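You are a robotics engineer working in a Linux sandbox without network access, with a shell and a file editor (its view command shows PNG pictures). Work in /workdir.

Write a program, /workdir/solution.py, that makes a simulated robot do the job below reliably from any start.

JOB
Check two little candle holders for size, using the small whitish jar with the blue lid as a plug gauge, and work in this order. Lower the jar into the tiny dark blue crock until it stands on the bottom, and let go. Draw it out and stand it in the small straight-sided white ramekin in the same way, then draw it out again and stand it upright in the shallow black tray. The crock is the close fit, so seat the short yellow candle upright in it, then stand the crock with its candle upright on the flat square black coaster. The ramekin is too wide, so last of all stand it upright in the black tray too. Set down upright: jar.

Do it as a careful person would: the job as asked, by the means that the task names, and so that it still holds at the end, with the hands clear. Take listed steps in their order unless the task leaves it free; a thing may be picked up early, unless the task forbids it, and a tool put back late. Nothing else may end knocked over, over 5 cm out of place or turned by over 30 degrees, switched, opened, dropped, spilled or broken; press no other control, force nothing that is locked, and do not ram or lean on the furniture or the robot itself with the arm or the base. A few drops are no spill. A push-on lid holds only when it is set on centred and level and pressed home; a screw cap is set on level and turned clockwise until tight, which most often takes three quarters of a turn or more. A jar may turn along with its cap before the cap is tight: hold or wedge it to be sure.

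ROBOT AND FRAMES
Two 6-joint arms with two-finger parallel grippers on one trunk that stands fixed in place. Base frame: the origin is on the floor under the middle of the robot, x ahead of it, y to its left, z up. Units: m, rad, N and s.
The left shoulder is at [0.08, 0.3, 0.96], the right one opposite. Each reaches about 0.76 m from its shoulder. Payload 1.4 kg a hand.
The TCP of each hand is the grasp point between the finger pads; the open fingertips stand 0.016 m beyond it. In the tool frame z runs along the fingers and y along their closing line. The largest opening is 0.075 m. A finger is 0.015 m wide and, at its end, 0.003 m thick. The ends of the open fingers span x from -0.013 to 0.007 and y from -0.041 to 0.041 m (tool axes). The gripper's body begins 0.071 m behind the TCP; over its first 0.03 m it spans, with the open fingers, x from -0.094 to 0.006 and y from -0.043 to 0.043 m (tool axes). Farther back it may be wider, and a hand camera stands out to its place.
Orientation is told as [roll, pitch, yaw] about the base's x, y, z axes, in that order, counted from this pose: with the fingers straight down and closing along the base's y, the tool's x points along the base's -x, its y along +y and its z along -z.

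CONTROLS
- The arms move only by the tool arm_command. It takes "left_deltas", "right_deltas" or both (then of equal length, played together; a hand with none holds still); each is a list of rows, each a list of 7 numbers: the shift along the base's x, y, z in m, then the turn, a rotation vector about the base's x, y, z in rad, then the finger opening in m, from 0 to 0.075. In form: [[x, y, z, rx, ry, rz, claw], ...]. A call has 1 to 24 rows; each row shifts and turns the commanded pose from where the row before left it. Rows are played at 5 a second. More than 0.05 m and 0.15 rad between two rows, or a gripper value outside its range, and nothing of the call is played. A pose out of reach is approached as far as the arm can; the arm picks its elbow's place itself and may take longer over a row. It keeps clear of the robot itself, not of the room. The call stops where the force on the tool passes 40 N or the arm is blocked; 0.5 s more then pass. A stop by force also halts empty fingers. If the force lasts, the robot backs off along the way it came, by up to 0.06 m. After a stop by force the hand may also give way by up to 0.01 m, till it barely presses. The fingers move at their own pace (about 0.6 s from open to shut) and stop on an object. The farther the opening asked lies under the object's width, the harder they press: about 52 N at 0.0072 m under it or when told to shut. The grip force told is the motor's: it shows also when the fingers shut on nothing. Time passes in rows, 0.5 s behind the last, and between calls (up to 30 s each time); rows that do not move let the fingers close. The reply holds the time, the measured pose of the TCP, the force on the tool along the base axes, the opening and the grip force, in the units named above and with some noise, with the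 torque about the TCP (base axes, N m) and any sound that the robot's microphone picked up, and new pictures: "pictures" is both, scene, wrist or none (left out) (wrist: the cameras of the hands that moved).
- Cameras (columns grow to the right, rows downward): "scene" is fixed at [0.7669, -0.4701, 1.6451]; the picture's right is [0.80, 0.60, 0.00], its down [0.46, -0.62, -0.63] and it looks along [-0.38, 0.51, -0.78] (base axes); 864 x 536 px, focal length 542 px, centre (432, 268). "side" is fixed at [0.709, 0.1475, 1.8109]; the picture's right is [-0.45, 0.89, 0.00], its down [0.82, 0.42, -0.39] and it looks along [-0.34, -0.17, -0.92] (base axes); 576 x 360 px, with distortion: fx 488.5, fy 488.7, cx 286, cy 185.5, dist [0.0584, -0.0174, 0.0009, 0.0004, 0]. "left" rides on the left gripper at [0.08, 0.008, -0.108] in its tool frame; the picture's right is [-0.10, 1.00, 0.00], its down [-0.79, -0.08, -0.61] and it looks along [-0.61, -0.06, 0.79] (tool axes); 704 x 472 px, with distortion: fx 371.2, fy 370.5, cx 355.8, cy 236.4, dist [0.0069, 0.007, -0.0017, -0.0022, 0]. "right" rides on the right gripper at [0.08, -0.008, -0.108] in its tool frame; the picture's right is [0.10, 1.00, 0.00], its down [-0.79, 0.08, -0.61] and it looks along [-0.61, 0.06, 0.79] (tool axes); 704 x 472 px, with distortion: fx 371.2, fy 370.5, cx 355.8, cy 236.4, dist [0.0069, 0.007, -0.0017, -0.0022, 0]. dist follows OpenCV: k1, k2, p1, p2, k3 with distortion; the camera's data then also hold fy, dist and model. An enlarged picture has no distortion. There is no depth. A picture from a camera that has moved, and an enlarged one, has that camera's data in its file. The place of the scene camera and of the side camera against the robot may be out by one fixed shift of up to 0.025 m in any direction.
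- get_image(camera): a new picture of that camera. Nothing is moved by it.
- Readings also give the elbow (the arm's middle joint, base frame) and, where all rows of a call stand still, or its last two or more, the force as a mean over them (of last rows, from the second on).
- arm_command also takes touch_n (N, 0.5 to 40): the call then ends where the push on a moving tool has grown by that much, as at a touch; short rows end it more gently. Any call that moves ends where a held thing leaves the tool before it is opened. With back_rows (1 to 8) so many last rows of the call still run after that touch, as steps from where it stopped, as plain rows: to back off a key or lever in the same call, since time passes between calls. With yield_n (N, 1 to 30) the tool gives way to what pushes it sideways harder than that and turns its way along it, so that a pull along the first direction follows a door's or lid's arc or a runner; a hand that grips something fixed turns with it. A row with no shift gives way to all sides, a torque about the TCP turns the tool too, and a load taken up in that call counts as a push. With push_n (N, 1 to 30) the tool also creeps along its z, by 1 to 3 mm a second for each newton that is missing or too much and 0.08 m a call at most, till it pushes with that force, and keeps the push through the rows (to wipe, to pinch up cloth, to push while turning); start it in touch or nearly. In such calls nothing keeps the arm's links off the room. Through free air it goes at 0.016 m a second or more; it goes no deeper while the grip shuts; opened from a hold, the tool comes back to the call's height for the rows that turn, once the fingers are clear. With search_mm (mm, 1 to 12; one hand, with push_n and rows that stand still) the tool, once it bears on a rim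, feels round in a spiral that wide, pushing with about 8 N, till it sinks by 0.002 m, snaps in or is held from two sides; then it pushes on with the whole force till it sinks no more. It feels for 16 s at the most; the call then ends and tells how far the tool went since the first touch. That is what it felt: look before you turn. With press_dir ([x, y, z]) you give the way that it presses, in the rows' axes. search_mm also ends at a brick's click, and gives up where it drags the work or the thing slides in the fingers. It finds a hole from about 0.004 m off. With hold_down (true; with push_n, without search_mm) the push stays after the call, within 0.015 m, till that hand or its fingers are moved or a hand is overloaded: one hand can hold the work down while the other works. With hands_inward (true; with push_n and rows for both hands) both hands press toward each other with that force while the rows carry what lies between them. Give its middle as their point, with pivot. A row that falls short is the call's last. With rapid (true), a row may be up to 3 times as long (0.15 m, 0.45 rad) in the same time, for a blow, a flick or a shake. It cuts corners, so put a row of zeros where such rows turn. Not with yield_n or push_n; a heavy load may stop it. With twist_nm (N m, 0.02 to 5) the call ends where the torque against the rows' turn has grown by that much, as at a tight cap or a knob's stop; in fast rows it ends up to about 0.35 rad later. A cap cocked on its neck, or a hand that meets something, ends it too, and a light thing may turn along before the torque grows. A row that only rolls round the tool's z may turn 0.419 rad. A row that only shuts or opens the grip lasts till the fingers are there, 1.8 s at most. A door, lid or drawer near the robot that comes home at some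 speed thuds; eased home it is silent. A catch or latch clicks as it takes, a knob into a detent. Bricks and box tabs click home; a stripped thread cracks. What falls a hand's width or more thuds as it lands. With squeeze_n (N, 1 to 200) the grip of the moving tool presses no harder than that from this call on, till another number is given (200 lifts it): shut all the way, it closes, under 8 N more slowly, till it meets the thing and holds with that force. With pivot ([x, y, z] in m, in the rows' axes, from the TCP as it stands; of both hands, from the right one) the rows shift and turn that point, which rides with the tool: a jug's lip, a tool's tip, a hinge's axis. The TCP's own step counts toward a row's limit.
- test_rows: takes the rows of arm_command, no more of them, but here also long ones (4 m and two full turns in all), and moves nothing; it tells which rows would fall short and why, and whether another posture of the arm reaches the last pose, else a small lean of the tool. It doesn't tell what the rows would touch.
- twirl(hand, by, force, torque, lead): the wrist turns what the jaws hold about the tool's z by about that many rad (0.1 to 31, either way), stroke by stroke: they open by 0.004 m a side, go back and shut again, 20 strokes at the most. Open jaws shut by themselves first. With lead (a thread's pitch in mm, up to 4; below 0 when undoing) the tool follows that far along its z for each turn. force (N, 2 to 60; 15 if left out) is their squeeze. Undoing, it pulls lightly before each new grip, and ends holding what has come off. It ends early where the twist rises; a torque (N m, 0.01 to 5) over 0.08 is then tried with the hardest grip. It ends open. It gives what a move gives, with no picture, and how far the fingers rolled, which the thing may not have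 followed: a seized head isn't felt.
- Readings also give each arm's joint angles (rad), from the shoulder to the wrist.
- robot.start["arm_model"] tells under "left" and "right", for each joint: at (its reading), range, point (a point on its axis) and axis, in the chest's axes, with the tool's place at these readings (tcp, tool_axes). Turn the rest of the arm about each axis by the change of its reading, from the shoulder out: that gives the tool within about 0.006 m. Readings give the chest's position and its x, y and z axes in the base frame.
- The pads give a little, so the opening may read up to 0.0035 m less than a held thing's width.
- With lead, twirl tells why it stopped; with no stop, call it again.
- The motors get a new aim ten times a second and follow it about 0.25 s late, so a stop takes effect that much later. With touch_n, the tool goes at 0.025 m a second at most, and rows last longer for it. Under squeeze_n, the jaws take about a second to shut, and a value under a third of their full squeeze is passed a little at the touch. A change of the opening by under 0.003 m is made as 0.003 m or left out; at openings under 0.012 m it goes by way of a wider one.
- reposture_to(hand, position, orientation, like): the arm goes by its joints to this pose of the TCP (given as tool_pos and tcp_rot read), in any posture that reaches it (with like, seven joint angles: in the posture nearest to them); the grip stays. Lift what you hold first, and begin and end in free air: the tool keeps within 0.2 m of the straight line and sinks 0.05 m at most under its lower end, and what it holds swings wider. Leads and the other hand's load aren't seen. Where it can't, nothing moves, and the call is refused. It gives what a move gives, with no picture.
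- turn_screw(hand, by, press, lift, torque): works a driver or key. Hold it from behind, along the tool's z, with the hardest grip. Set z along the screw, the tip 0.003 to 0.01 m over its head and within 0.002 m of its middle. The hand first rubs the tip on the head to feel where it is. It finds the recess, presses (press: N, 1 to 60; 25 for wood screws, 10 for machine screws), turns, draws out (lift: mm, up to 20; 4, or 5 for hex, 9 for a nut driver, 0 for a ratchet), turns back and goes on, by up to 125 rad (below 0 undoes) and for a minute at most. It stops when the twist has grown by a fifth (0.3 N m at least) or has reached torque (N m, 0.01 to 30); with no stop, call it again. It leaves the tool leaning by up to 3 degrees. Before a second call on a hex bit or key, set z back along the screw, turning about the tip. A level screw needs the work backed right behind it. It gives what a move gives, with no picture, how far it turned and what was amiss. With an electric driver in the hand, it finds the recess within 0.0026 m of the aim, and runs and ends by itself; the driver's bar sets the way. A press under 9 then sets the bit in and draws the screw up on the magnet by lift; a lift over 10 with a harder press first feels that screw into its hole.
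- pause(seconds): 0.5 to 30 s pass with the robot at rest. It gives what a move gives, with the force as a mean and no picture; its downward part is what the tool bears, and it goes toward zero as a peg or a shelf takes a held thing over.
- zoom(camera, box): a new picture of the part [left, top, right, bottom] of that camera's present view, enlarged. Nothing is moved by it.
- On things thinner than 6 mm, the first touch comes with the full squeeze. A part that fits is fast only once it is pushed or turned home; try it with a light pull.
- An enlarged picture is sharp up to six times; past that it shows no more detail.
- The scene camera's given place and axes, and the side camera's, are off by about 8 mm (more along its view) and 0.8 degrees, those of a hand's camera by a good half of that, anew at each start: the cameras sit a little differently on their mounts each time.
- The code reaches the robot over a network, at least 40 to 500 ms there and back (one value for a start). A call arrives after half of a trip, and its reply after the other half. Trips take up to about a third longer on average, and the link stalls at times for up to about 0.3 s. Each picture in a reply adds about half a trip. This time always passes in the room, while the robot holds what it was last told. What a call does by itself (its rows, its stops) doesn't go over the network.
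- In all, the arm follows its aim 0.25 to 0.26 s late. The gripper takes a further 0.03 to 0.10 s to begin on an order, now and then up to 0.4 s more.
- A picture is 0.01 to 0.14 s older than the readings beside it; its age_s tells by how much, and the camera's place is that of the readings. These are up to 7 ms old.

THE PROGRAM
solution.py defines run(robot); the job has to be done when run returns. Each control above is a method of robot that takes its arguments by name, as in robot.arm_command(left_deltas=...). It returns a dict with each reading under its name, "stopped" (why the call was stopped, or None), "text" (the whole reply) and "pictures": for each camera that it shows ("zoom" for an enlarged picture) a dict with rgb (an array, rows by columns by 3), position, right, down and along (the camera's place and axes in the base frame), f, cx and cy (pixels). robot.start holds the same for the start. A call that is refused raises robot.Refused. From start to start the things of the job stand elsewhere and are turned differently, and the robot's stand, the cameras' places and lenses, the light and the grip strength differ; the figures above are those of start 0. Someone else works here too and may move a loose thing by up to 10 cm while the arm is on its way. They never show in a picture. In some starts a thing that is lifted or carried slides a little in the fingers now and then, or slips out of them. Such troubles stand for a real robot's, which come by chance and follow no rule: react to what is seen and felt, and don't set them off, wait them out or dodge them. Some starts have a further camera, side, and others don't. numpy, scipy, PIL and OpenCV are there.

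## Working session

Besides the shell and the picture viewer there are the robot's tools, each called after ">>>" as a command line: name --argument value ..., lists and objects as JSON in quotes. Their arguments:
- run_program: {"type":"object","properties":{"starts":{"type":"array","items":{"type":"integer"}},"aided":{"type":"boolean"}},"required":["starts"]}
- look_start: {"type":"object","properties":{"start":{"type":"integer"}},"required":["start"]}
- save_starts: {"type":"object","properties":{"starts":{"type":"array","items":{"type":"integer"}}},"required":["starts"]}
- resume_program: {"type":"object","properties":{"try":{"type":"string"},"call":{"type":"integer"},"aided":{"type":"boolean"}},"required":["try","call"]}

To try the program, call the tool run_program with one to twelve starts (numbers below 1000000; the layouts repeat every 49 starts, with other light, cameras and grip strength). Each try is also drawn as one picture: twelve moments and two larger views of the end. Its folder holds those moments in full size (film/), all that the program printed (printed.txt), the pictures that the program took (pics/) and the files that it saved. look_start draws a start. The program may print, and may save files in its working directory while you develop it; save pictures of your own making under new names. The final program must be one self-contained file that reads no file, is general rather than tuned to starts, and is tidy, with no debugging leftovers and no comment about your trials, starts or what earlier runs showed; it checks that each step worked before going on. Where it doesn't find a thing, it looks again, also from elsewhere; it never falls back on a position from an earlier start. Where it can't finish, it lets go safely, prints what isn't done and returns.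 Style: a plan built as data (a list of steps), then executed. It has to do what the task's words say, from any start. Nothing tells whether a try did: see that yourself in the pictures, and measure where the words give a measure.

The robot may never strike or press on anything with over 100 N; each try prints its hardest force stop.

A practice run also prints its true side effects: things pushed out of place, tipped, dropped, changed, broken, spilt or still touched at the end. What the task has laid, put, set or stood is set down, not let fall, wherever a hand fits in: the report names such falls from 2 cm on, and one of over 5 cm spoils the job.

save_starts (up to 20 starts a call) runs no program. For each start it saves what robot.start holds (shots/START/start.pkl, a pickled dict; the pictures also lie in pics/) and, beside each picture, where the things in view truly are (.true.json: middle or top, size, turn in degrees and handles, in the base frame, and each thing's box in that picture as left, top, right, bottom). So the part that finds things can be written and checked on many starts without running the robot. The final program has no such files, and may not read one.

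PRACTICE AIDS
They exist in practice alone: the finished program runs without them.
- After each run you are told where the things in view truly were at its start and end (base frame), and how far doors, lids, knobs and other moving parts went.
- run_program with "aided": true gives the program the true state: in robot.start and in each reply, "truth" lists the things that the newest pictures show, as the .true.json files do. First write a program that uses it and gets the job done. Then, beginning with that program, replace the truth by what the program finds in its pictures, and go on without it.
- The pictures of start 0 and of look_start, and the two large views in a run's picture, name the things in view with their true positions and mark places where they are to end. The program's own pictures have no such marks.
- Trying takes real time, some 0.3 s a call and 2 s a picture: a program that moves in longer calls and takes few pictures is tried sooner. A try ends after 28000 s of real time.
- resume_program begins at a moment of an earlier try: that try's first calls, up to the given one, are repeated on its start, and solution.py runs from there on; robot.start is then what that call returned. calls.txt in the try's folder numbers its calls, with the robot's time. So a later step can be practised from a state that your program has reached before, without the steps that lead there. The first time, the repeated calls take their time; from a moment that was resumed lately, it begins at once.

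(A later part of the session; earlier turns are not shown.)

```bash
cd /workdir && grep -v '^  c' runs/036_start98/dbg.txt | cut -c1-220; cat runs/036_start98/printed.txt
```

```text
W1 c0 unseen [] moved [] maperr ram[-27 -4] cro[-25 -8] can[-35 -7] jar[-33 -4] tra[-33 9] coa[-30 -12]
W2 c3 unseen [] moved [] maperr ram[-27 -4] cro[-25 -8] can[-35 -7] jar[-33 -4] tra[-33 9] coa[-30 -12]
MOVE right jar > crock [0 0 0] tilt 40 effort 0.2 
W3 c7 unseen [] moved [] maperr ram[-4 -7] cro[-4 -7] can[-5 -8] jar[-5 -7] tra[-8 -5] coa[-4 -8]
L1 c8 r None: ram 0.97/0.9 cro 0.78/0.2 can 0.97/1.0 jar 0.76/1.0 tra 0.78/0.4 coa 0.72/1.0 | jump[-4.6 -16.8 -5.1][-3.9 2.6 2.5] 2.6s 
MOVE right jar > crock [0 0 0] tilt 35 effort 0.1 
W4 c10 unseen [] moved [] maperr ram[-5 -6] cro[-3 -7] can[-4 -7] jar[-4 -6] tra[-8 -5] coa[-5 -10]
L2 c11 r jar: ram 0.98/0.8 cro 0.88/1.0 can 0.94/0.2 jar 0.79/1.0 tra 0.73/0.6 coa 0.00/0.0 | jump[1.2 0.0 -0.1][-0.1 -0.1 0.0] 0.4s 
L3 c15 r jar: ram 0.95/0.8 cro 0.89/1.0 jar 0.79/1.0 tra 0.70/0.6 | jump[0.7 0.8 -0.3][0.1 0.1 0.2] 0.4s 
L4 c18 r jar: ram 0.93/0.7 cro 0.92/0.7 jar 0.77/1.0 tra 0.75/0.5 | jump[0.3 -0.1 0.2][0.1 -0.0 0.0] 0.4s 
W5 c27 unseen ['candle'] moved [] maperr ram[-6 -7] cro[-3 -7] can[-5 -7] tra[-8 -5] coa[-5 -10]
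L5 c28 r crock: jar 0.87/0.8 ram 1.00/0.2 cro 0.94/0.5 | jump[-0.3 1.5 -1.2][0.2 0.1 0.1] slip[0.2 0.1 -0.4] lean1.2 rel[-39.9 59.9 98.5] true[-41 60 100] 0.4s 
L6 c32 r crock: jar 0.82/0.8 ram 1.00/0.2 cro 0.85/0.4 | jump[-0.1 -0.3 -0.1][0.0 -0.0 0.1] slip[0.1 -0.0 -0.2] lean0.2 rel[-17.6 23.9 82.0] true[-18 24 83] 0.4s 
L7 c38 r crock: jar 0.80/0.8 ram 0.96/0.3 cro 0.81/0.5 | jump[-0.1 -0.2 -1.2][0.1 -0.0 0.0] slip[0.1 0.0 -0.1] lean0.5 rel[-0.0 -0.4 63.2] true[0 0 64] 0.4s 
L8 c41 r crock: jar 0.79/0.7 ram 0.95/0.3 cro 0.79/0.6 | jump[0.5 -1.4 -0.3][0.1 0.0 -0.0] slip[-0.1 0.1 0.1] lean0.1 rel[0.6 -1.2 53.9] true[0 -1 54] 0.9s 
L9 c50 r jar: ram 0.93/0.8 cro 0.84/0.8 jar 0.87/0.7 | jump[0.3 0.1 0.4][0.0 -0.0 -0.0] z5.7 lean0.6 0.4s 
MOVE right jar > ramekin [0 0 0] tilt 35 effort 0.1 
W6 c52 unseen [] moved [] maperr ram[-5 -7] cro[-5 -6] can[-5 -7] tra[-8 -5] coa[-5 -10] jar[-4 -6]
L10 c53 r jar: ram 0.90/0.9 cro 0.86/0.8 jar 0.86/0.7 | jump[0.0 -0.1 0.2][0.0 0.0 -0.0] 0.4s 
L11 c56 r jar: ram 0.90/0.6 cro 0.81/0.8 jar 0.78/0.7 | jump[0.6 -0.1 0.4][0.1 -0.1 -0.0] 0.3s 
L12 c60 r jar: ram 0.90/0.4 cro 0.78/0.8 jar 0.73/0.7 | jump[0.5 -0.4 0.3][0.1 0.0 0.0] 0.4s 
W7 c73 unseen ['candle'] moved [] maperr ram[-5 -7] cro[-1 -4] can[-5 -7] tra[-8 -5] coa[-5 -10]
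L13 c74 r ramekin: jar 0.80/0.8 ram 0.89/0.8 cro 0.38/0.9 tra 0.53/0.2 | jump[-0.8 0.1 -2.5][-0.3 0.2 0.1] slip[-0.7 -0.2 -1.4] lean1.7 rel[-8.0 -64.6 71.1] true[-9 -65 73] 0.7s 
L14 c78 r ramekin: jar 0.72/0.8 ram 0.93/0.5 cro 0.43/0.9 tra 0.69/0.3 | jump[0.1 -0.8 0.9][0.1 0.0 -0.2] slip[0.5 -0.2 -1.1] lean0.4 rel[-4.1 -32.7 73.4] true[-4 -33 75] 1.2s 
L15 c81 r ramekin: jar 0.75/0.8 ram 0.93/0.4 cro 0.43/0.8 tra 0.72/0.3 | jump[-0.1 -0.3 0.1][-0.1 0.0 -0.1] slip[-0.5 0.1 1.1] lean0.9 rel[1.4 -1.5 61.0] true[1 -1 63] 1.3s 
L16 c85 r ramekin: jar 0.81/0.7 ram 0.88/0.6 cro 0.36/0.9 tra 0.69/0.3 | jump[0.1 0.2 -1.0][0.0 -0.0 -0.1] slip[0.2 -0.1 -0.3] lean0.3 rel[-0.0 0.6 42.5] true[1 1 44] 1.2s 
L17 c92 r jar: ram 0.91/0.7 cro 0.45/1.0 tra 0.71/0.4 jar 0.86/0.8 | jump[0.4 -0.1 0.2][0.1 -0.1 0.1] z8.0 lean0.3 0.4s 
MOVE left jar > tray [-45 0 0] tilt 55 effort 1.1 
W8 c97 unseen [] moved [] maperr ram[-6 -5] cro[-1 -5] can[-5 -7] tra[-8 -4] coa[-5 -10] jar[-6 -5]
L18 c98 l None: ram 0.97/0.8 cro 0.79/0.8 can 0.96/1.0 tra 0.96/0.1 coa 0.97/0.5 jar 0.92/0.8 | jump[-8.3 -3.6 0.5][-0.3 0.4 -0.4] 2.3s 
MOVE left jar > tray [-65 12 0] tilt 55 effort 1.1 
W9 c100 unseen [] moved [] maperr ram[-6 -5] cro[-3 -6] can[-5 -7] tra[-8 -5] coa[-4 -9] jar[-5 -6]
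L19 c101 l jar: ram 0.95/0.7 cro 0.75/0.6 coa 1.00/0.8 jar 0.88/0.8 | jump[2.1 0.7 -3.2][0.7 -0.3 0.1] 0.5s 
L20 c107 l jar: ram 0.92/0.7 cro 0.72/0.4 coa 1.00/0.6 jar 0.89/0.7 | jump[-0.2 -0.9 -1.1][0.1 -0.1 -0.1] 0.5s 
L21 c110 l jar: ram 0.89/0.7 cro 0.63/0.2 coa 0.97/0.5 jar 0.88/0.7 | jump[0.3 0.4 -0.5][0.0 0.1 -0.2] 0.5s 
W10 c124 unseen [] moved [] maperr ram[-5 -8] cro[-3 -6] can[-5 -7] tra[-8 -5] coa[-4 -8]
L22 c125 l tray: jar 0.86/0.8 ram 0.94/1.0 cro 0.61/0.8 tra 0.91/0.4 | jump[-2.6 -1.3 2.9][-0.5 -0.2 0.1] slip[-1.0 -0.4 -0.0] lean0.5 rel[-79.5 5.1 88.2] true[-80 7 88] 0.6s 
L23 c128 l tray: jar 0.80/0.8 ram 0.96/0.8 cro 0.61/0.7 tra 0.91/0.4 | jump[-0.7 2.2 -0.5][0.1 -0.1 0.1] slip[-0.7 -0.3 1.0] lean0.7 rel[-21.1 -26.4 65.1] true[-21 -26 65] 0.7s 
L24 c131 l tray: jar 0.74/0.8 ram 0.92/0.5 cro 0.73/0.4 tra 0.84/0.3 | jump[0.3 0.1 -0.5][0.1 0.0 -0.0] slip[0.1 0.1 -0.3] lean0.7 rel[26.2 -59.6 40.6] true[27 -60 40] 1.5s 
L25 c139 l jar: ram 0.96/0.8 cro 0.66/0.7 tra 0.92/0.3 jar 0.82/1.0 | jump[-0.4 -2.0 -0.2][0.1 -0.0 -0.1] z4.9 lean0.5 0.5s 
MOVE right candle > crock [0 0 0] tilt 35 effort 0.1 
W11 c144 unseen [] moved [] maperr ram[-5 -7] cro[-4 -6] can[-5 -7] tra[-5 -6] coa[-4 -8] jar[-7 -5]
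L26 c145 r candle: ram 0.91/1.0 cro 0.80/0.4 can 0.91/1.0 tra 0.94/0.6 coa 0.94/1.0 jar 0.82/0.2 | jump[0.3 -2.1 -0.4][-0.2 -0.2 0.0] 0.6s 
L27 c150 r candle: ram 0.92/0.9 cro 0.00/0.0 can 0.89/1.0 tra 0.94/0.5 coa 0.95/0.8 jar 0.77/0.1 | jump[0.7 0.3 -0.2][0.1 0.1 0.1] 0.6s 
L28 c153 r candle: ram 0.95/0.9 cro 0.97/0.1 can 0.79/1.0 tra 0.95/0.4 coa 0.96/0.6 jar 0.79/0.1 | jump[-0.1 0.1 -0.0][0.0 0.0 0.0] 0.6s 
W12 c164 unseen [] moved [] maperr ram[-5 -8] cro[-3 -7] tra[-7 -5] coa[-4 -8] jar[-5 -6]
L29 c165 r crock: can 0.87/0.7 ram 0.97/0.5 cro 0.84/0.6 | jump[-0.5 0.5 -0.5][0.1 0.1 0.1] slip[-0.3 0.1 -0.6] lean0.7 rel[-35.4 27.3 84.4] true[-36 28 85] 0.5s 
L30 c169 r crock: can 0.87/0.7 ram 0.95/0.4 cro 0.80/0.6 | jump[0.0 -0.5 -0.4][-0.1 0.1 -0.0] slip[0.0 0.0 0.1] lean0.3 rel[-15.0 10.3 67.7] true[-16 11 69] 0.4s 
L31 c175 r crock: can 0.86/0.7 ram 0.92/0.4 cro 0.75/0.7 | jump[0.4 -0.7 -0.7][0.1 0.0 0.0] slip[-0.1 0.1 0.3] lean0.7 rel[0.3 -1.4 51.2] true[-1 -1 52] 0.4s 
L32 c179 r crock: can 0.91/0.5 ram 0.94/0.4 cro 0.74/0.7 | jump[0.7 -0.6 -0.0][0.1 -0.0 -0.0] slip[0.7 -0.2 -1.0] lean0.3 rel[0.0 -1.8 40.5] true[0 -1 41] 0.4s 
L33 c186 r candle: ram 0.94/0.8 cro 0.87/1.0 can 0.19/0.5 | jump[0.4 0.9 -0.0][-0.0 -0.1 0.1] z6.2 lean0.3 0.3s 
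MOVE right crock > coaster [0 0 0] tilt 30 effort 0.0 
W13 c188 unseen [] moved [] maperr ram[-5 -7] cro[-5 -5] tra[-7 -5] coa[-4 -8] jar[-5 -6] can[-5 -6]
L34 c189 r crock: ram 0.86/1.0 cro 0.87/1.0 can 0.01/0.5 | jump[0.3 0.4 1.3][0.0 -0.0 0.1] 0.3s 
L35 c192 r crock: ram 0.84/0.7 cro 0.88/1.0 can 0.00/0.5 | jump[-0.3 0.0 -0.1][0.0 -0.1 -0.1] 0.3s 
L36 c195 r crock: ram 0.90/0.5 cro 0.84/1.0 can 0.00/0.5 | jump[0.5 -0.8 0.2][-0.0 -0.1 -0.1] 0.4s 
W14 c203 unseen [] moved [] maperr ram[-5 -7] tra[-7 -5] coa[-4 -8] jar[-5 -6]
L37 c204 r coaster: cro 0.87/0.7 can 0.01/0.5 ram 0.96/1.0 coa 0.99/0.6 | jump[-1.0 0.4 -0.7][0.0 0.2 0.1] slip[1.4 0.2 -1.4] lean0.4 rel[-33.0 4.3 56.1] true[-31 4 55] 0.6s 
L38 c207 r coaster: cro 0.85/0.8 can 0.02/0.5 ram 0.96/1.0 coa 0.95/0.6 | jump[0.5 -0.1 0.0][0.0 -0.1 -0.0] slip[-0.3 0.0 0.4] lean0.2 rel[-12.6 0.1 47.8] true[-11 0 47] 0.6s 
L39 c210 r coaster: cro 0.88/0.7 can 0.03/0.5 ram 0.96/0.9 coa 0.89/0.5 | jump[0.5 0.0 -0.2][-0.0 -0.0 -0.1] slip[0.1 -0.0 -0.1] lean0.1 rel[0.0 -1.3 43.6] true[1 -1 42] 0.5s 
L40 c218 r crock: ram 0.96/1.0 coa 0.97/0.8 cro 0.91/1.0 can 0.96/0.5 | jump[-0.3 0.0 -0.2][0.0 -0.1 -0.0] z8.5 lean0.4 0.6s 
MOVE left ramekin > tray [45 0 0] tilt 50 effort 0.7 
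W15 c222 unseen [] moved [] maperr ram[-5 -7] tra[-7 -5] coa[-4 -7] jar[-5 -6] cro[-4 -8] can[-5 -8]
L41 c223 l ramekin: ram 0.98/1.0 coa 0.99/0.6 cro 0.72/0.9 can 0.95/0.5 | jump[2.4 0.9 -2.5][0.5 -0.1 -0.1] 0.4s 
L42 c229 l ramekin: ram 0.81/1.0 coa 0.99/0.5 cro 0.78/1.0 can 1.00/0.3 | jump[-0.4 -1.5 -1.1][0.3 -0.0 -0.0] 0.4s 
L43 c233 l ramekin: ram 0.79/0.8 coa 0.96/0.4 cro 0.78/0.7 can 0.99/0.2 | jump[-0.1 -0.6 -0.8][0.1 0.1 -0.0] 0.4s 
W16 c243 unseen [] moved [] maperr tra[-7 -5] coa[-5 -5] jar[-5 -6] cro[-4 -10] can[-4 -6]
L44 c244 l tray: ram 0.86/0.7 tra 0.95/0.6 jar 0.61/0.2 | jump[-0.4 -2.1 0.5][-0.5 -0.5 -0.2] slip[-1.0 0.3 -1.3] lean1.9 rel[-92.2 -14.4 73.1] true[-93 -13 73] 0.5s 
L45 c247 l tray: ram 0.86/0.7 tra 0.85/0.7 jar 0.91/0.3 | jump[-0.2 0.6 0.5][-0.1 -0.1 -0.0] slip[0.0 -0.1 0.4] lean0.5 rel[-56.4 16.0 47.5] true[-57 17 47] 0.5s 
L46 c250 l tray: ram 0.83/0.7 tra 0.77/0.7 jar 0.89/0.4 | jump[0.9 -0.3 -0.5][0.1 0.1 0.0] slip[-0.1 0.1 0.2] lean0.2 rel[-23.0 37.8 22.7] true[-24 38 23] 0.5s 
L47 c258 l ramekin: tra 0.86/0.8 jar 0.85/0.5 ram 0.85/0.9 | jump[0.4 -0.3 -0.3][-0.1 -0.0 -0.0] z3.3 lean0.4 0.4s 
W17 c260 unseen [] moved [] maperr tra[-7 -5] coa[-5 -5] jar[-5 -6] cro[-4 -10] can[-4 -6] ram[-6 -5]
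FINAL jar/tra[-73 5 29] t0 ram/tra[40 -6 9] t0 can/cro[0 -1 3] t0 cro/coa[7 6 32] t0
```

View /workdir/runs/036_start98/film.png

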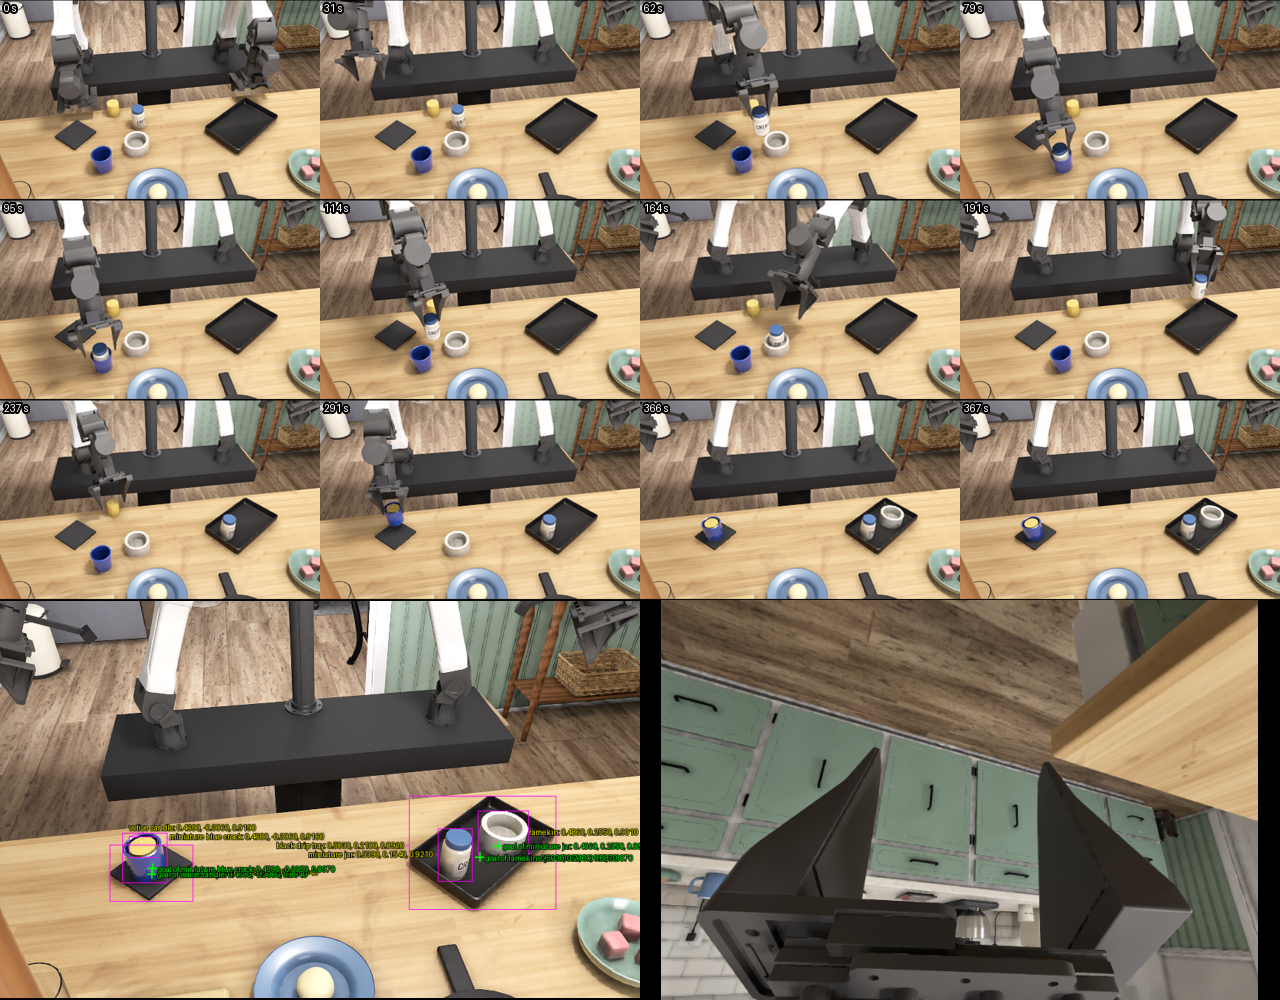

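```bash
cd /workdir; awk '/^L37 /,/^MOVE left ramekin/' runs/036_start98/dbg.txt | cut -c1-200; echo; awk '/^L24 /,/^MOVE right candle/' runs/036_start98/dbg.txt | cut -c1-200; grep -h FINAL runs/03[3-6]_*/dbg.txt
```

```text
L37 c204 r coaster: cro 0.87/0.7 can 0.01/0.5 ram 0.96/1.0 coa 0.99/0.6 | jump[-1.0 0.4 -0.7][0.0 0.2 0.1] slip[1.4 0.2 -1.4] lean0.4 rel[-33.0 4.3 56.1] true[-31 4 55] 0.6s 
  c205 t293 r n2 d[12.1 -2.9 -4.7] got[7.4 -3.5 -4.0] F[-2 1 -2] o54.0 g29 
  c206 t294 r n2 d[11.9 -1.4 -4.0] got[11.9 -1.2 -4.4] F[-7 2 -4] o54.0 g28 
L38 c207 r coaster: cro 0.85/0.8 can 0.02/0.5 ram 0.96/1.0 coa 0.95/0.6 | jump[0.5 -0.1 0.0][0.0 -0.1 -0.0] slip[-0.3 0.0 0.4] lean0.2 rel[-12.6 0.1 47.8] true[-11 0 47] 0.6s 
  c208 t296 r n1 d[6.4 -0.1 -1.9] got[6.7 0.0 -1.3] F[-5 1 -2] o54.0 g28 
  c209 t296 r n1 d[6.8 -0.5 -2.9] got[6.1 -1.7 -3.0] F[-6 1 -3] o54.0 g28 
L39 c210 r coaster: cro 0.88/0.7 can 0.03/0.5 ram 0.96/0.9 coa 0.89/0.5 | jump[0.5 0.0 -0.2][-0.0 -0.0 -0.1] slip[0.1 -0.0 -0.1] lean0.1 rel[0.0 -1.3 43.6] true[1 -1 42] 0.5s 
  c211 t298 r n2 d[0.1 1.4 -6.7] got[5.4 1.1 -0.7] F[0 1 2] o54.0 g28 
  c212 t299 r n2 d[0.0 0.0 -6.0] got[-0.2 -0.6 -6.0] F[-0 1 1] o54.0 g28 
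  c213 t300 r n2 d[0.0 0.0 -6.0] got[0.4 0.4 -3.8] F[0 0 3] o54.0 g28 
  c214 t301 r n2 d[0.0 0.0 -6.0] got[2.4 0.1 -0.4] F[1 1 4] o54.0 g28 
  c215 t302 r n1 d[0.0 0.0 4.0] got[0.0 -0.1 0.2] F[-1 1 3] o54.0 g28 
  c216 t303 r n4 d[0.0 0.0 0.0] got[0.6 -0.1 -0.2] F[-1 0 1] o75.0 g0 
  c217 t305 r n7 d[-61.3 -0.1 44.8] got[-58.3 0.9 40.5] F[1 2 -1] o75.0 g0 
L40 c218 r crock: ram 0.96/1.0 coa 0.97/0.8 cro 0.91/1.0 can 0.96/0.5 | jump[-0.3 0.0 -0.2][0.0 -0.1 -0.0] z8.5 lean0.4 0.6s 
MOVE left ramekin > tray [45 0 0] tilt 50 effort 0.7 

L24 c131 l tray: jar 0.74/0.8 ram 0.92/0.5 cro 0.73/0.4 tra 0.84/0.3 | jump[0.3 0.1 -0.5][0.1 0.0 -0.0] slip[0.1 0.1 -0.3] lean0.7 rel[26.2 -59.6 40.6] true[27 -60 40] 1.5s 
  c132 t202 l n2 d[-0.4 -1.3 -6.8] got[1.6 -1.6 -5.7] F[-4 2 -1] o41.1 g31 
  c133 t203 l n2 d[0.0 0.0 -6.0] got[2.4 -0.6 -0.9] F[-2 1 0] o41.1 g31 
  c134 t204 l n2 d[0.0 0.0 -6.0] got[1.1 -0.7 -4.4] F[2 -0 2] o41.1 g30 
  c135 t205 l n2 d[0.0 0.0 -6.0] got[2.2 -0.7 -0.3] F[0 1 3] o41.1 g30 
  c136 t206 l n1 d[0.0 0.0 4.0] got[0.0 0.1 0.3] F[-1 0 0] o41.1 g30 
  c137 t208 l n4 d[0.0 0.0 0.0] got[1.4 -0.4 1.1] F[1 0 1] o75.0 g0 
  c138 t210 l n7 d[-57.6 21.9 43.8] got[-54.8 19.5 42.8] F[4 -1 -0] o75.0 g0 
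L25 c139 l jar: ram 0.96/0.8 cro 0.66/0.7 tra 0.92/0.3 jar 0.82/1.0 | jump[-0.4 -2.0 -0.2][0.1 -0.0 -0.1] z4.9 lean0.5 0.5s 
MOVE right candle > crock [0 0 0] tilt 35 effort 0.1 
FINAL jar/tra[75 12 29] t0 ram/tra[-39 -0 9] t0 can/cro[0 -1 3] t0 cro/coa[0 0 32] t0
FINAL jar/tra[76 -3 29] t0 ram/tra[-40 -4 9] t0 can/cro[-1 -2 3] t0 cro/coa[-7 2 32] t0
FINAL jar/tra[71 -15 29] t0 ram/tra[-42 -14 9] t0 can/cro[0 1 3] t0 cro/coa[-2 -6 32] t0
FINAL jar/tra[53 11 29] t0 ram/tra[-45 -11 9] t0 can/cro[-0 -1 3] t0 cro/coa[6 -1 32] t0
FINAL jar/tra[48 -6 29] t0 ram/tra[-44 4 9] t0 can/cro[-1 -0 3] t0 cro/coa[2 2 32] t0
FINAL jar/tra[-63 -23 29] t0 ram/tra[50 -21 9] t0 can/cro[0 -1 3] t0 cro/coa[3 -1 32] t0
FINAL jar/tra[70 -10 29] t0 ram/tra[-44 1 9] t0 can/cro[1 -0 3] t0 cro/coa[0 8 32] t0
FINAL jar/tra[-48 -13 29] t0 ram/tra[40 -4 9] t0 can/cro[1 -2 3] t0 cro/coa[-2 -2 32] t0
FINAL jar/tra[75 10 29] t0 ram/tra[-41 -4 9] t0 can/cro[-2 1 3] t0 cro/coa[-2 5 32] t0
FINAL jar/tra[-53 23 29] t0 ram/tra[41 20 9] t0 can/cro[-1 1 3] t0 cro/coa[-5 3 32] t0
FINAL jar/tra[77 -5 29] t0 ram/tra[-39 0 9] t0 can/cro[-1 -1 3] t0 cro/coa[-0 -4 32] t0
FINAL jar/tra[-73 -14 29] t0 ram/tra[35 -4 9] t0 can/cro[-1 -0 3] t0 cro/coa[-1 0 32] t0
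FINAL jar/tra[-73 5 29] t0 ram/tra[40 -6 9] t0 can/cro[0 -1 3] t0 cro/coa[7 6 32] t0
```

>>> run_program --starts '[99,100,101,102,103,104,105,106,107,108,109,110]' --aided true

```text
start 99: the program ran to its end; ended at 1310 s after 430 calls; force stops 0; side effects: blue pot tipped; picture: runs/037_start99/film.png
truly, at the start (base frame, m): miniature jar middle [0.511, -0.046, 0.917], turned 179.0 degrees; blue pot top [0.674, -0.159, 0.886], turned 1.0 degrees; ramekin top [0.623, -0.029, 0.888], turned -147.0 degrees; black drip tray middle [0.488, 0.249, 0.892], turned 71.0 degrees; votive candle middle [0.471, -0.115, 0.905], turned 148.0 degrees; miniature blue crock middle [0.674, -0.159, 0.908], turned 1.0 degrees; slate coaster middle [0.55, -0.266, 0.884], turned 28.0 degrees; ramekin middle [0.623, -0.029, 0.897], turned -147.0 degrees; canning table middle drawer middle [0.606, 0.35, 0.743], slid to 0.0 (shut 0.0, open 0.36); canning table right drawer middle [0.606, -0.243, 0.743], slid to 0.0 (shut 0.0, open 0.36); half-frozen pork cube middle [0.737, 0.403, 0.898], turned 150.0 degrees
truly, at the end (base frame, m): miniature jar middle [0.515, 0.289, 0.921], turned -134.0 degrees; blue pot top [0.636, -0.137, 0.906], turned 28.0 degrees; ramekin top [0.623, -0.027, 0.888], turned -146.0 degrees; black drip tray middle [0.488, 0.249, 0.892], turned 71.0 degrees; votive candle middle [0.622, -0.11, 0.904], turned -153.0 degrees; miniature blue crock middle [0.626, -0.118, 0.907], turned 28.0 degrees; slate coaster middle [0.55, -0.266, 0.884], turned 28.0 degrees; ramekin middle [0.623, -0.027, 0.897], turned -146.0 degrees
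truly, parts that move: canning table middle drawer slides from 0 (shut) to 360 (open) mm: 0 at the start, 0 to 0 on the way, 0 at the end; canning table right drawer slides from 0 (shut) to 360 (open) mm: 0 at the start, 0 to 0 on the way, 0 at the end; citrus press lever turns from 0 (shut) to 85 (open) degrees: 0 at the start, 0 to 0 on the way, 0 at the end; tortilla press lever turns from 0 (shut) to 100 (open) degrees: -0 at the start, -0 to -0 on the way, -0 at the end
Setback: the crock has slipped out of the fingers.
Setback: the left hand has no room to work with the crock there.
Setback: the left hand has no room to work with the crock there.
Setback: the crock has slipped out of the fingers.
Setback: the left hand has no room to work with the crock there.
Setback: the left hand has no room to work with the crock there.
Setback: the left hand has no room to work with the crock there.
Setback: the left hand has no room to work with the crock there.
Setback: the left hand has no room to work with the crock there.
Setback: the right hand has no room to work with the crock there.
Setback: the right hand has no room to work with the crock there.
Setback: the right hand has no room to work with the crock there.
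Setback: the left hand has no room to work with the crock there.
Not done: standing the candle in or on the crock.
Not done: standing the crock in or on the coaster.
Not done: standing the ramekin in or on the tray.

start 100: the program ran to its end; ended at 394 s after 252 calls; force stops 0; side effects: none; picture: runs/037_start100/film.png
truly, at the start (base frame, m): miniature jar middle [0.434, -0.019, 0.917], turned 147.0 degrees; blue pot top [0.516, -0.117, 0.886], turned -26.0 degrees; ramekin top [0.585, 0.007, 0.888], turned -67.0 degrees; black drip tray middle [0.577, 0.137, 0.892], turned -179.0 degrees; votive candle middle [0.425, -0.261, 0.905], turned 75.0 degrees; miniature blue crock middle [0.516, -0.117, 0.908], turned -26.0 degrees; slate coaster middle [0.637, -0.198, 0.884], turned 179.0 degrees; ramekin middle [0.585, 0.007, 0.897], turned -67.0 degrees; canning table right drawer middle [0.606, -0.243, 0.743], slid to 0.0 (shut 0.0, open 0.36); canning table middle drawer middle [0.606, 0.35, 0.743], slid to 0.0 (shut 0.0, open 0.36); half-frozen pork cube middle [0.737, 0.403, 0.898], turned 150.0 degrees
truly, at the end (base frame, m): miniature jar middle [0.646, 0.147, 0.921], turned 166.0 degrees; blue pot top [0.639, -0.198, 0.894], turned -35.0 degrees; ramekin top [0.54, 0.132, 0.892], turned -78.0 degrees; black drip tray middle [0.577, 0.137, 0.892], turned -179.0 degrees; votive candle middle [0.641, -0.198, 0.919], turned 86.0 degrees; miniature blue crock middle [0.639, -0.198, 0.916], turned -35.0 degrees; slate coaster middle [0.637, -0.198, 0.884], turned 179.0 degrees; ramekin middle [0.54, 0.132, 0.901], turned -78.0 degrees
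truly, parts that move: canning table right drawer slides from 0 (shut) to 360 (open) mm: 0 at the start, 0 to 0 on the way, 0 at the end; canning table middle drawer slides from 0 (shut) to 360 (open) mm: 0 at the start, 0 to 0 on the way, 0 at the end; citrus press lever turns from 0 (shut) to 85 (open) degrees: 0 at the start, 0 to 0 on the way, 0 at the end; tortilla press lever turns from 0 (shut) to 100 (open) degrees: -0 at the start, -0 to -0 on the way, -0 at the end

start 101: the program ran to its end; ended at 374 s after 249 calls; force stops 0; side effects: none; picture: runs/037_start101/film.png
truly, at the start (base frame, m): miniature jar middle [0.492, -0.083, 0.917], turned 9.0 degrees; blue pot top [0.621, -0.273, 0.886], turned 147.0 degrees; ramekin top [0.604, 0.132, 0.888], turned 96.0 degrees; black drip tray middle [0.523, 0.319, 0.892], turned -120.0 degrees; votive candle middle [0.568, -0.055, 0.905], turned 82.0 degrees; miniature blue crock middle [0.621, -0.273, 0.908], turned 147.0 degrees; slate coaster middle [0.449, -0.327, 0.884], turned 30.0 degrees; ramekin middle [0.604, 0.132, 0.897], turned 96.0 degrees; canning table middle drawer middle [0.606, 0.35, 0.743], slid to 0.0 (shut 0.0, open 0.36); canning table right drawer middle [0.606, -0.243, 0.743], slid to 0.0 (shut 0.0, open 0.36)
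truly, at the end (base frame, m): miniature jar middle [0.569, 0.378, 0.921], turned 59.0 degrees; blue pot top [0.458, -0.327, 0.894], turned 147.0 degrees; ramekin top [0.503, 0.281, 0.892], turned 116.0 degrees; black drip tray middle [0.523, 0.319, 0.892], turned -120.0 degrees; votive candle middle [0.459, -0.327, 0.919], turned 49.0 degrees; miniature blue crock middle [0.458, -0.327, 0.916], turned 147.0 degrees; slate coaster middle [0.449, -0.327, 0.884], turned 30.0 degrees; ramekin middle [0.503, 0.281, 0.901], turned 116.0 degrees
truly, parts that move: canning table middle drawer slides from 0 (shut) to 360 (open) mm: 0 at the start, 0 to 0 on the way, 0 at the end; canning table right drawer slides from 0 (shut) to 360 (open) mm: 0 at the start, 0 to 0 on the way, 0 at the end; citrus press lever turns from 0 (shut) to 85 (open) degrees: 0 at the start, 0 to 0 on the way, 0 at the end; tortilla press lever turns from 0 (shut) to 100 (open) degrees: -0 at the start, -0 to -0 on the way, -0 at the end

start 102: the program ran to its end; ended at 495 s after 291 calls; force stops 0; side effects: none; picture: runs/037_start102/film.png
truly, at the start (base frame, m): miniature jar middle [0.567, 0.043, 0.917], turned 71.0 degrees; blue pot top [0.687, -0.08, 0.886], turned -5.0 degrees; ramekin top [0.661, 0.05, 0.888], turned -41.0 degrees; black drip tray middle [0.567, 0.252, 0.892], turned 52.0 degrees; votive candle middle [0.528, -0.148, 0.905], turned 61.0 degrees; miniature blue crock middle [0.687, -0.08, 0.908], turned -5.0 degrees; slate coaster middle [0.655, -0.34, 0.884], turned 167.0 degrees; ramekin middle [0.661, 0.05, 0.897], turned -41.0 degrees; canning table middle drawer middle [0.656, 0.4, 0.743], slid to 0.0 (shut 0.0, open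 0.36); canning table right drawer middle [0.656, -0.193, 0.743], slid to 0.0 (shut 0.0, open 0.36); juice glass middle [0.81, -0.3, 0.925], turned -90.0 degrees; half-frozen pork cube middle [0.787, 0.453, 0.898], turned 150.0 degrees; half-frozen pork cube middle [0.81, 0.414, 0.898], turned -90.0 degrees; pork dish middle [0.81, 0.44, 0.895], turned -90.0 degrees
truly, at the end (base frame, m): miniature jar middle [0.61, 0.312, 0.921], turned 89.0 degrees; blue pot top [0.662, -0.341, 0.894], turned -36.0 degrees; ramekin top [0.539, 0.224, 0.892], turned -40.0 degrees; black drip tray middle [0.567, 0.252, 0.892], turned 52.0 degrees; votive candle middle [0.661, -0.341, 0.919], turned 31.0 degrees; miniature blue crock middle [0.662, -0.341, 0.916], turned -36.0 degrees; slate coaster middle [0.655, -0.34, 0.884], turned 167.0 degrees; ramekin middle [0.539, 0.224, 0.901], turned -40.0 degrees
truly, parts that move: canning table middle drawer slides from 0 (shut) to 360 (open) mm: 0 at the start, 0 to 0 on the way, 0 at the end; canning table right drawer slides from 0 (shut) to 360 (open) mm: 0 at the start, 0 to 0 on the way, 0 at the end; citrus press lever turns from 0 (shut) to 85 (open) degrees: 0 at the start, 0 to 0 on the way, 0 at the end; tortilla press lever turns from 0 (shut) to 100 (open) degrees: -0 at the start, -0 to -0 on the way, -0 at the end
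Setback: the jar has been moved.

start 103: the program ran to its end; ended at 398 s after 270 calls; force stops 0; side effects: none; picture: runs/037_start103/film.png
truly, at the start (base frame, m): miniature jar middle [0.443, -0.083, 0.917], turned -81.0 degrees; blue pot top [0.628, -0.151, 0.886], turned -83.0 degrees; ramekin top [0.545, -0.031, 0.888], turned 45.0 degrees; black drip tray middle [0.583, 0.221, 0.892], turned 89.0 degrees; votive candle middle [0.518, -0.148, 0.905], turned -125.0 degrees; miniature blue crock middle [0.628, -0.151, 0.908], turned -83.0 degrees; slate coaster middle [0.547, -0.282, 0.884], turned 178.0 degrees; ramekin middle [0.545, -0.031, 0.897], turned 45.0 degrees; canning table middle drawer middle [0.606, 0.35, 0.743], slid to 0.0 (shut 0.0, open 0.36); canning table right drawer middle [0.606, -0.243, 0.743], slid to 0.0 (shut 0.0, open 0.36); half-frozen pork cube middle [0.737, 0.403, 0.898], turned 150.0 degrees
truly, at the end (base frame, m): miniature jar middle [0.577, 0.152, 0.921], turned -61.0 degrees; blue pot top [0.555, -0.282, 0.894], turned -95.0 degrees; ramekin top [0.576, 0.267, 0.892], turned 75.0 degrees; black drip tray middle [0.583, 0.221, 0.892], turned 89.0 degrees; votive candle middle [0.555, -0.283, 0.919], turned -147.0 degrees; miniature blue crock middle [0.555, -0.282, 0.916], turned -95.0 degrees; slate coaster middle [0.547, -0.282, 0.884], turned 178.0 degrees; ramekin middle [0.576, 0.267, 0.901], turned 75.0 degrees
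truly, parts that move: canning table middle drawer slides from 0 (shut) to 360 (open) mm: 0 at the start, 0 to 0 on the way, 0 at the end; canning table right drawer slides from 0 (shut) to 360 (open) mm: 0 at the start, 0 to 0 on the way, 0 at the end; citrus press lever turns from 0 (shut) to 85 (open) degrees: 0 at the start, 0 to 0 on the way, 0 at the end

start 104: the program ran to its end; ended at 475 s after 282 calls; force stops 0; side effects: none; picture: runs/037_start104/film.png
truly, at the start (base frame, m): miniature jar middle [0.479, -0.017, 0.917], turned 38.0 degrees; blue pot top [0.555, -0.149, 0.886], turned -6.0 degrees; ramekin top [0.56, 0.07, 0.888], turned 90.0 degrees; black drip tray middle [0.447, 0.186, 0.892], turned 178.0 degrees; votive candle middle [0.453, -0.158, 0.905], turned -120.0 degrees; miniature blue crock middle [0.555, -0.149, 0.908], turned -6.0 degrees; slate coaster middle [0.52, -0.261, 0.884], turned -136.0 degrees; ramekin middle [0.56, 0.07, 0.897], turned 90.0 degrees; canning table middle drawer middle [0.556, 0.4, 0.743], slid to 0.0 (shut 0.0, open 0.36); canning table right drawer middle [0.556, -0.193, 0.743], slid to 0.0 (shut 0.0, open 0.36); half-frozen pork cube middle [0.687, 0.453, 0.898], turned 150.0 degrees; juice glass middle [0.71, -0.3, 0.925], turned -90.0 degrees; half-frozen pork cube middle [0.71, 0.414, 0.898], turned -90.0 degrees; pork dish middle [0.71, 0.44, 0.895], turned -90.0 degrees; half-frozen pork cube middle [0.733, 0.453, 0.898], turned 30.0 degrees
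truly, at the end (base frame, m): miniature jar middle [0.506, 0.167, 0.921], turned 6.0 degrees; blue pot top [0.523, -0.26, 0.894], turned -18.0 degrees; ramekin top [0.407, 0.192, 0.892], turned 90.0 degrees; black drip tray middle [0.447, 0.186, 0.892], turned 178.0 degrees; votive candle middle [0.523, -0.26, 0.919], turned -129.0 degrees; miniature blue crock middle [0.523, -0.26, 0.916], turned -18.0 degrees; slate coaster middle [0.52, -0.261, 0.884], turned -136.0 degrees; ramekin middle [0.407, 0.192, 0.901], turned 90.0 degrees
truly, parts that move: canning table middle drawer slides from 0 (shut) to 360 (open) mm: 0 at the start, 0 to 0 on the way, 0 at the end; canning table right drawer slides from 0 (shut) to 360 (open) mm: 0 at the start, 0 to 0 on the way, 0 at the end; citrus press lever turns from 0 (shut) to 85 (open) degrees: 0 at the start, 0 to 0 on the way, 0 at the end; tortilla press lever turns from 0 (shut) to 100 (open) degrees: -0 at the start, -0 to -0 on the way, -0 at the end
Setback: the jar has been moved.

start 105: the program ran to its end; ended at 457 s after 281 calls; force stops 0; side effects: none; picture: runs/037_start105/film.png
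truly, at the start (base frame, m): miniature jar middle [0.508, -0.015, 0.917], turned 158.0 degrees; blue pot top [0.597, -0.039, 0.886], turned -142.0 degrees; ramekin top [0.61, 0.1, 0.888], turned -108.0 degrees; black drip tray middle [0.54, 0.349, 0.892], turned -9.0 degrees; votive candle middle [0.476, -0.151, 0.905], turned 80.0 degrees; miniature blue crock middle [0.597, -0.039, 0.908], turned -142.0 degrees; slate coaster middle [0.576, -0.344, 0.884], turned -38.0 degrees; ramekin middle [0.61, 0.1, 0.897], turned -108.0 degrees; canning table right drawer middle [0.606, -0.193, 0.743], slid to 0.0 (shut 0.0, open 0.36); canning table middle drawer middle [0.606, 0.4, 0.743], slid to 0.0 (shut 0.0, open 0.36)
truly, at the end (base frame, m): miniature jar middle [0.611, 0.326, 0.921], turned -171.0 degrees; blue pot top [0.582, -0.346, 0.894], turned -167.0 degrees; ramekin top [0.505, 0.359, 0.892], turned -78.0 degrees; black drip tray middle [0.54, 0.349, 0.892], turned -9.0 degrees; votive candle middle [0.582, -0.347, 0.919], turned 59.0 degrees; miniature blue crock middle [0.582, -0.346, 0.916], turned -167.0 degrees; slate coaster middle [0.576, -0.344, 0.884], turned -38.0 degrees; ramekin middle [0.505, 0.359, 0.901], turned -78.0 degrees
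truly, parts that move: canning table right drawer slides from 0 (shut) to 360 (open) mm: 0 at the start, 0 to 0 on the way, 0 at the end; canning table middle drawer slides from 0 (shut) to 360 (open) mm: 0 at the start, 0 to 0 on the way, 0 at the end; citrus press lever turns from 0 (shut) to 85 (open) degrees: 0 at the start, 0 to 0 on the way, 0 at the end

start 106: the program ran to its end; ended at 545 s after 299 calls; force stops 0; side effects: none; picture: runs/037_start106/film.png
truly, at the start (base frame, m): miniature jar middle [0.501, 0.039, 0.917], turned 24.0 degrees; blue pot top [0.702, -0.154, 0.886], turned -85.0 degrees; ramekin top [0.642, 0.108, 0.888], turned 63.0 degrees; black drip tray middle [0.56, 0.295, 0.892], turned -41.0 degrees; votive candle middle [0.585, -0.044, 0.905], turned -97.0 degrees; miniature blue crock middle [0.702, -0.154, 0.908], turned -85.0 degrees; slate coaster middle [0.665, -0.301, 0.884], turned -33.0 degrees; ramekin middle [0.642, 0.108, 0.897], turned 63.0 degrees; canning table middle drawer middle [0.656, 0.45, 0.743], slid to 0.0 (shut 0.0, open 0.36); canning table right drawer middle [0.656, -0.143, 0.743], slid to 0.0 (shut 0.0, open 0.36); juice glass middle [0.81, -0.25, 0.925], turned -90.0 degrees; half-frozen pork cube middle [0.787, 0.503, 0.898], turned 150.0 degrees; half-frozen pork cube middle [0.81, 0.464, 0.898], turned -90.0 degrees
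truly, at the end (base frame, m): miniature jar middle [0.613, 0.241, 0.921], turned 32.0 degrees; blue pot top [0.668, -0.3, 0.894], turned -99.0 degrees; ramekin top [0.532, 0.324, 0.892], turned 83.0 degrees; black drip tray middle [0.56, 0.295, 0.892], turned -41.0 degrees; votive candle middle [0.67, -0.301, 0.919], turned -119.0 degrees; miniature blue crock middle [0.668, -0.3, 0.916], turned -99.0 degrees; slate coaster middle [0.665, -0.301, 0.884], turned -32.0 degrees; ramekin middle [0.532, 0.324, 0.901], turned 83.0 degrees
truly, parts that move: canning table middle drawer slides from 0 (shut) to 360 (open) mm: 0 at the start, 0 to 0 on the way, 0 at the end; canning table right drawer slides from 0 (shut) to 360 (open) mm: 0 at the start, 0 to 0 on the way, 0 at the end; citrus press lever turns from 0 (shut) to 85 (open) degrees: 0 at the start, 0 to 0 on the way, 0 at the end; tortilla press lever turns from 0 (shut) to 100 (open) degrees: -0 at the start, -0 to -0 on the way, -0 at the end
Setback: the jar has been moved.

start 107: the program ran to its end; ended at 395 s after 262 calls; force stops 0; side effects: none; picture: runs/037_start107/film.png
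truly, at the start (base frame, m): miniature jar middle [0.383, 0.156, 0.917], turned 64.0 degrees; blue pot top [0.528, -0.039, 0.886], turned 75.0 degrees; ramekin top [0.528, 0.108, 0.888], turned 169.0 degrees; black drip tray middle [0.493, 0.335, 0.892], turned -70.0 degrees; votive candle middle [0.451, -0.003, 0.905], turned 53.0 degrees; miniature blue crock middle [0.528, -0.039, 0.908], turned 75.0 degrees; slate coaster middle [0.434, -0.234, 0.884], turned -90.0 degrees; ramekin middle [0.528, 0.108, 0.897], turned 169.0 degrees; canning table right drawer middle [0.556, -0.143, 0.743], slid to 0.0 (shut 0.0, open 0.36); canning table middle drawer middle [0.556, 0.45, 0.743], slid to 0.0 (shut 0.0, open 0.36); juice glass middle [0.71, -0.25, 0.925], turned -90.0 degrees; half-frozen pork cube middle [0.687, 0.503, 0.898], turned 150.0 degrees; half-frozen pork cube middle [0.71, 0.464, 0.898], turned -90.0 degrees; pork dish middle [0.71, 0.49, 0.895], turned -90.0 degrees
truly, at the end (base frame, m): miniature jar middle [0.529, 0.297, 0.921], turned 78.0 degrees; blue pot top [0.443, -0.233, 0.894], turned 57.0 degrees; ramekin top [0.497, 0.383, 0.892], turned -161.0 degrees; black drip tray middle [0.493, 0.335, 0.892], turned -70.0 degrees; votive candle middle [0.444, -0.233, 0.919], turned 24.0 degrees; miniature blue crock middle [0.443, -0.233, 0.916], turned 57.0 degrees; slate coaster middle [0.434, -0.234, 0.884], turned -90.0 degrees; ramekin middle [0.497, 0.383, 0.901], turned -161.0 degrees
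truly, parts that move: canning table right drawer slides from 0 (shut) to 360 (open) mm: 0 at the start, 0 to 0 on the way, 0 at the end; canning table middle drawer slides from 0 (shut) to 360 (open) mm: 0 at the start, 0 to 0 on the way, 0 at the end; citrus press lever turns from 0 (shut) to 85 (open) degrees: 0 at the start, 0 to 0 on the way, 0 at the end

start 108: the program ran to its end; ended at 420 s after 265 calls; force stops 0; side effects: none; picture: runs/037_start108/film.png
truly, at the start (base frame, m): miniature jar middle [0.421, -0.041, 0.917], turned -169.0 degrees; blue pot top [0.611, -0.065, 0.886], turned 81.0 degrees; ramekin top [0.619, 0.089, 0.888], turned 117.0 degrees; black drip tray middle [0.489, 0.303, 0.892], turned -147.0 degrees; votive candle middle [0.528, 0.069, 0.905], turned -37.0 degrees; miniature blue crock middle [0.611, -0.065, 0.908], turned 81.0 degrees; slate coaster middle [0.48, -0.279, 0.884], turned 139.0 degrees; ramekin middle [0.619, 0.089, 0.897], turned 117.0 degrees; canning table middle drawer middle [0.606, 0.45, 0.743], slid to 0.0 (shut 0.0, open 0.36); canning table right drawer middle [0.606, -0.143, 0.743], slid to 0.0 (shut 0.0, open 0.36)
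truly, at the end (base frame, m): miniature jar middle [0.542, 0.351, 0.921], turned -148.0 degrees; blue pot top [0.489, -0.279, 0.894], turned 61.0 degrees; ramekin top [0.457, 0.279, 0.892], turned 137.0 degrees; black drip tray middle [0.489, 0.303, 0.892], turned -147.0 degrees; votive candle middle [0.49, -0.28, 0.919], turned -76.0 degrees; miniature blue crock middle [0.489, -0.279, 0.916], turned 61.0 degrees; slate coaster middle [0.48, -0.279, 0.884], turned 139.0 degrees; ramekin middle [0.457, 0.279, 0.901], turned 137.0 degrees
truly, parts that move: canning table middle drawer slides from 0 (shut) to 360 (open) mm: 0 at the start, 0 to 0 on the way, 0 at the end; canning table right drawer slides from 0 (shut) to 360 (open) mm: 0 at the start, 0 to 0 on the way, 0 at the end; citrus press lever turns from 0 (shut) to 85 (open) degrees: 0 at the start, 0 to 0 on the way, 0 at the end; tortilla press lever turns from 0 (shut) to 100 (open) degrees: -0 at the start, -0 to -0 on the way, -0 at the end

start 109: the program ran to its end; ended at 370 s after 271 calls; force stops 0; side effects: none; picture: runs/037_start109/film.png
truly, at the start (base frame, m): miniature jar middle [0.545, -0.08, 0.917], turned 47.0 degrees; blue pot top [0.644, -0.126, 0.886], turned 25.0 degrees; ramekin top [0.581, 0.039, 0.888], turned -161.0 degrees; black drip tray middle [0.563, 0.339, 0.892], turned -97.0 degrees; votive candle middle [0.435, -0.059, 0.905], turned -82.0 degrees; miniature blue crock middle [0.644, -0.126, 0.908], turned 25.0 degrees; slate coaster middle [0.535, -0.277, 0.884], turned 59.0 degrees; ramekin middle [0.581, 0.039, 0.897], turned -161.0 degrees; canning table middle drawer middle [0.606, 0.4, 0.743], slid to 0.0 (shut 0.0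, open 0.36); canning table right drawer middle [0.606, -0.193, 0.743], slid to 0.0 (shut 0.0, open 0.36)
truly, at the end (base frame, m): miniature jar middle [0.563, 0.389, 0.921], turned 117.0 degrees; blue pot top [0.543, -0.277, 0.894], turned 6.0 degrees; ramekin top [0.547, 0.297, 0.892], turned -130.0 degrees; black drip tray middle [0.563, 0.339, 0.892], turned -97.0 degrees; votive candle middle [0.542, -0.278, 0.919], turned -114.0 degrees; miniature blue crock middle [0.543, -0.277, 0.916], turned 6.0 degrees; slate coaster middle [0.535, -0.277, 0.884], turned 59.0 degrees; ramekin middle [0.547, 0.297, 0.901], turned -130.0 degrees
truly, parts that move: canning table middle drawer slides from 0 (shut) to 360 (open) mm: 0 at the start, 0 to 0 on the way, 0 at the end; canning table right drawer slides from 0 (shut) to 360 (open) mm: 0 at the start, 0 to 0 on the way, 0 at the end; citrus press lever turns from 0 (shut) to 85 (open) degrees: 0 at the start, 0 to 0 on the way, 0 at the end
Setback: the candle has been moved.

start 110: the program ran to its end; ended at 421 s after 262 calls; force stops 0; side effects: none; picture: runs/037_start110/film.png
truly, at the start (base frame, m): miniature jar middle [0.499, -0.049, 0.917], turned -50.0 degrees; blue pot top [0.681, -0.127, 0.886], turned 116.0 degrees; ramekin top [0.596, 0.031, 0.888], turned -25.0 degrees; black drip tray middle [0.511, 0.364, 0.892], turned -169.0 degrees; votive candle middle [0.537, -0.213, 0.905], turned 91.0 degrees; miniature blue crock middle [0.681, -0.127, 0.908], turned 116.0 degrees; slate coaster middle [0.649, -0.261, 0.884], turned 69.0 degrees; ramekin middle [0.596, 0.031, 0.897], turned -25.0 degrees; canning table middle drawer middle [0.606, 0.4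, 0.743], slid to 0.0 (shut 0.0, open 0.36); canning table right drawer middle [0.606, -0.193, 0.743], slid to 0.0 (shut 0.0, open 0.36)
truly, at the end (base frame, m): miniature jar middle [0.557, 0.385, 0.921], turned -11.0 degrees; blue pot top [0.652, -0.26, 0.894], turned 33.0 degrees; ramekin top [0.47, 0.356, 0.892], turned 15.0 degrees; black drip tray middle [0.511, 0.364, 0.892], turned -169.0 degrees; votive candle middle [0.651, -0.259, 0.919], turned 12.0 degrees; miniature blue crock middle [0.652, -0.26, 0.916], turned 33.0 degrees; slate coaster middle [0.649, -0.261, 0.884], turned 69.0 degrees; ramekin middle [0.47, 0.356, 0.901], turned 15.0 degrees
truly, parts that move: canning table middle drawer slides from 0 (shut) to 360 (open) mm: 0 at the start, 0 to 0 on the way, 0 at the end; canning table right drawer slides from 0 (shut) to 360 (open) mm: 0 at the start, 0 to 0 on the way, 0 at the end; citrus press lever turns from 0 (shut) to 85 (open) degrees: 0 at the start, 0 to 0 on the way, 0 at the end; tortilla press lever turns from 0 (shut) to 100 (open) degrees: -0 at the start, -0 to -0 on the way, -0 at the end
```

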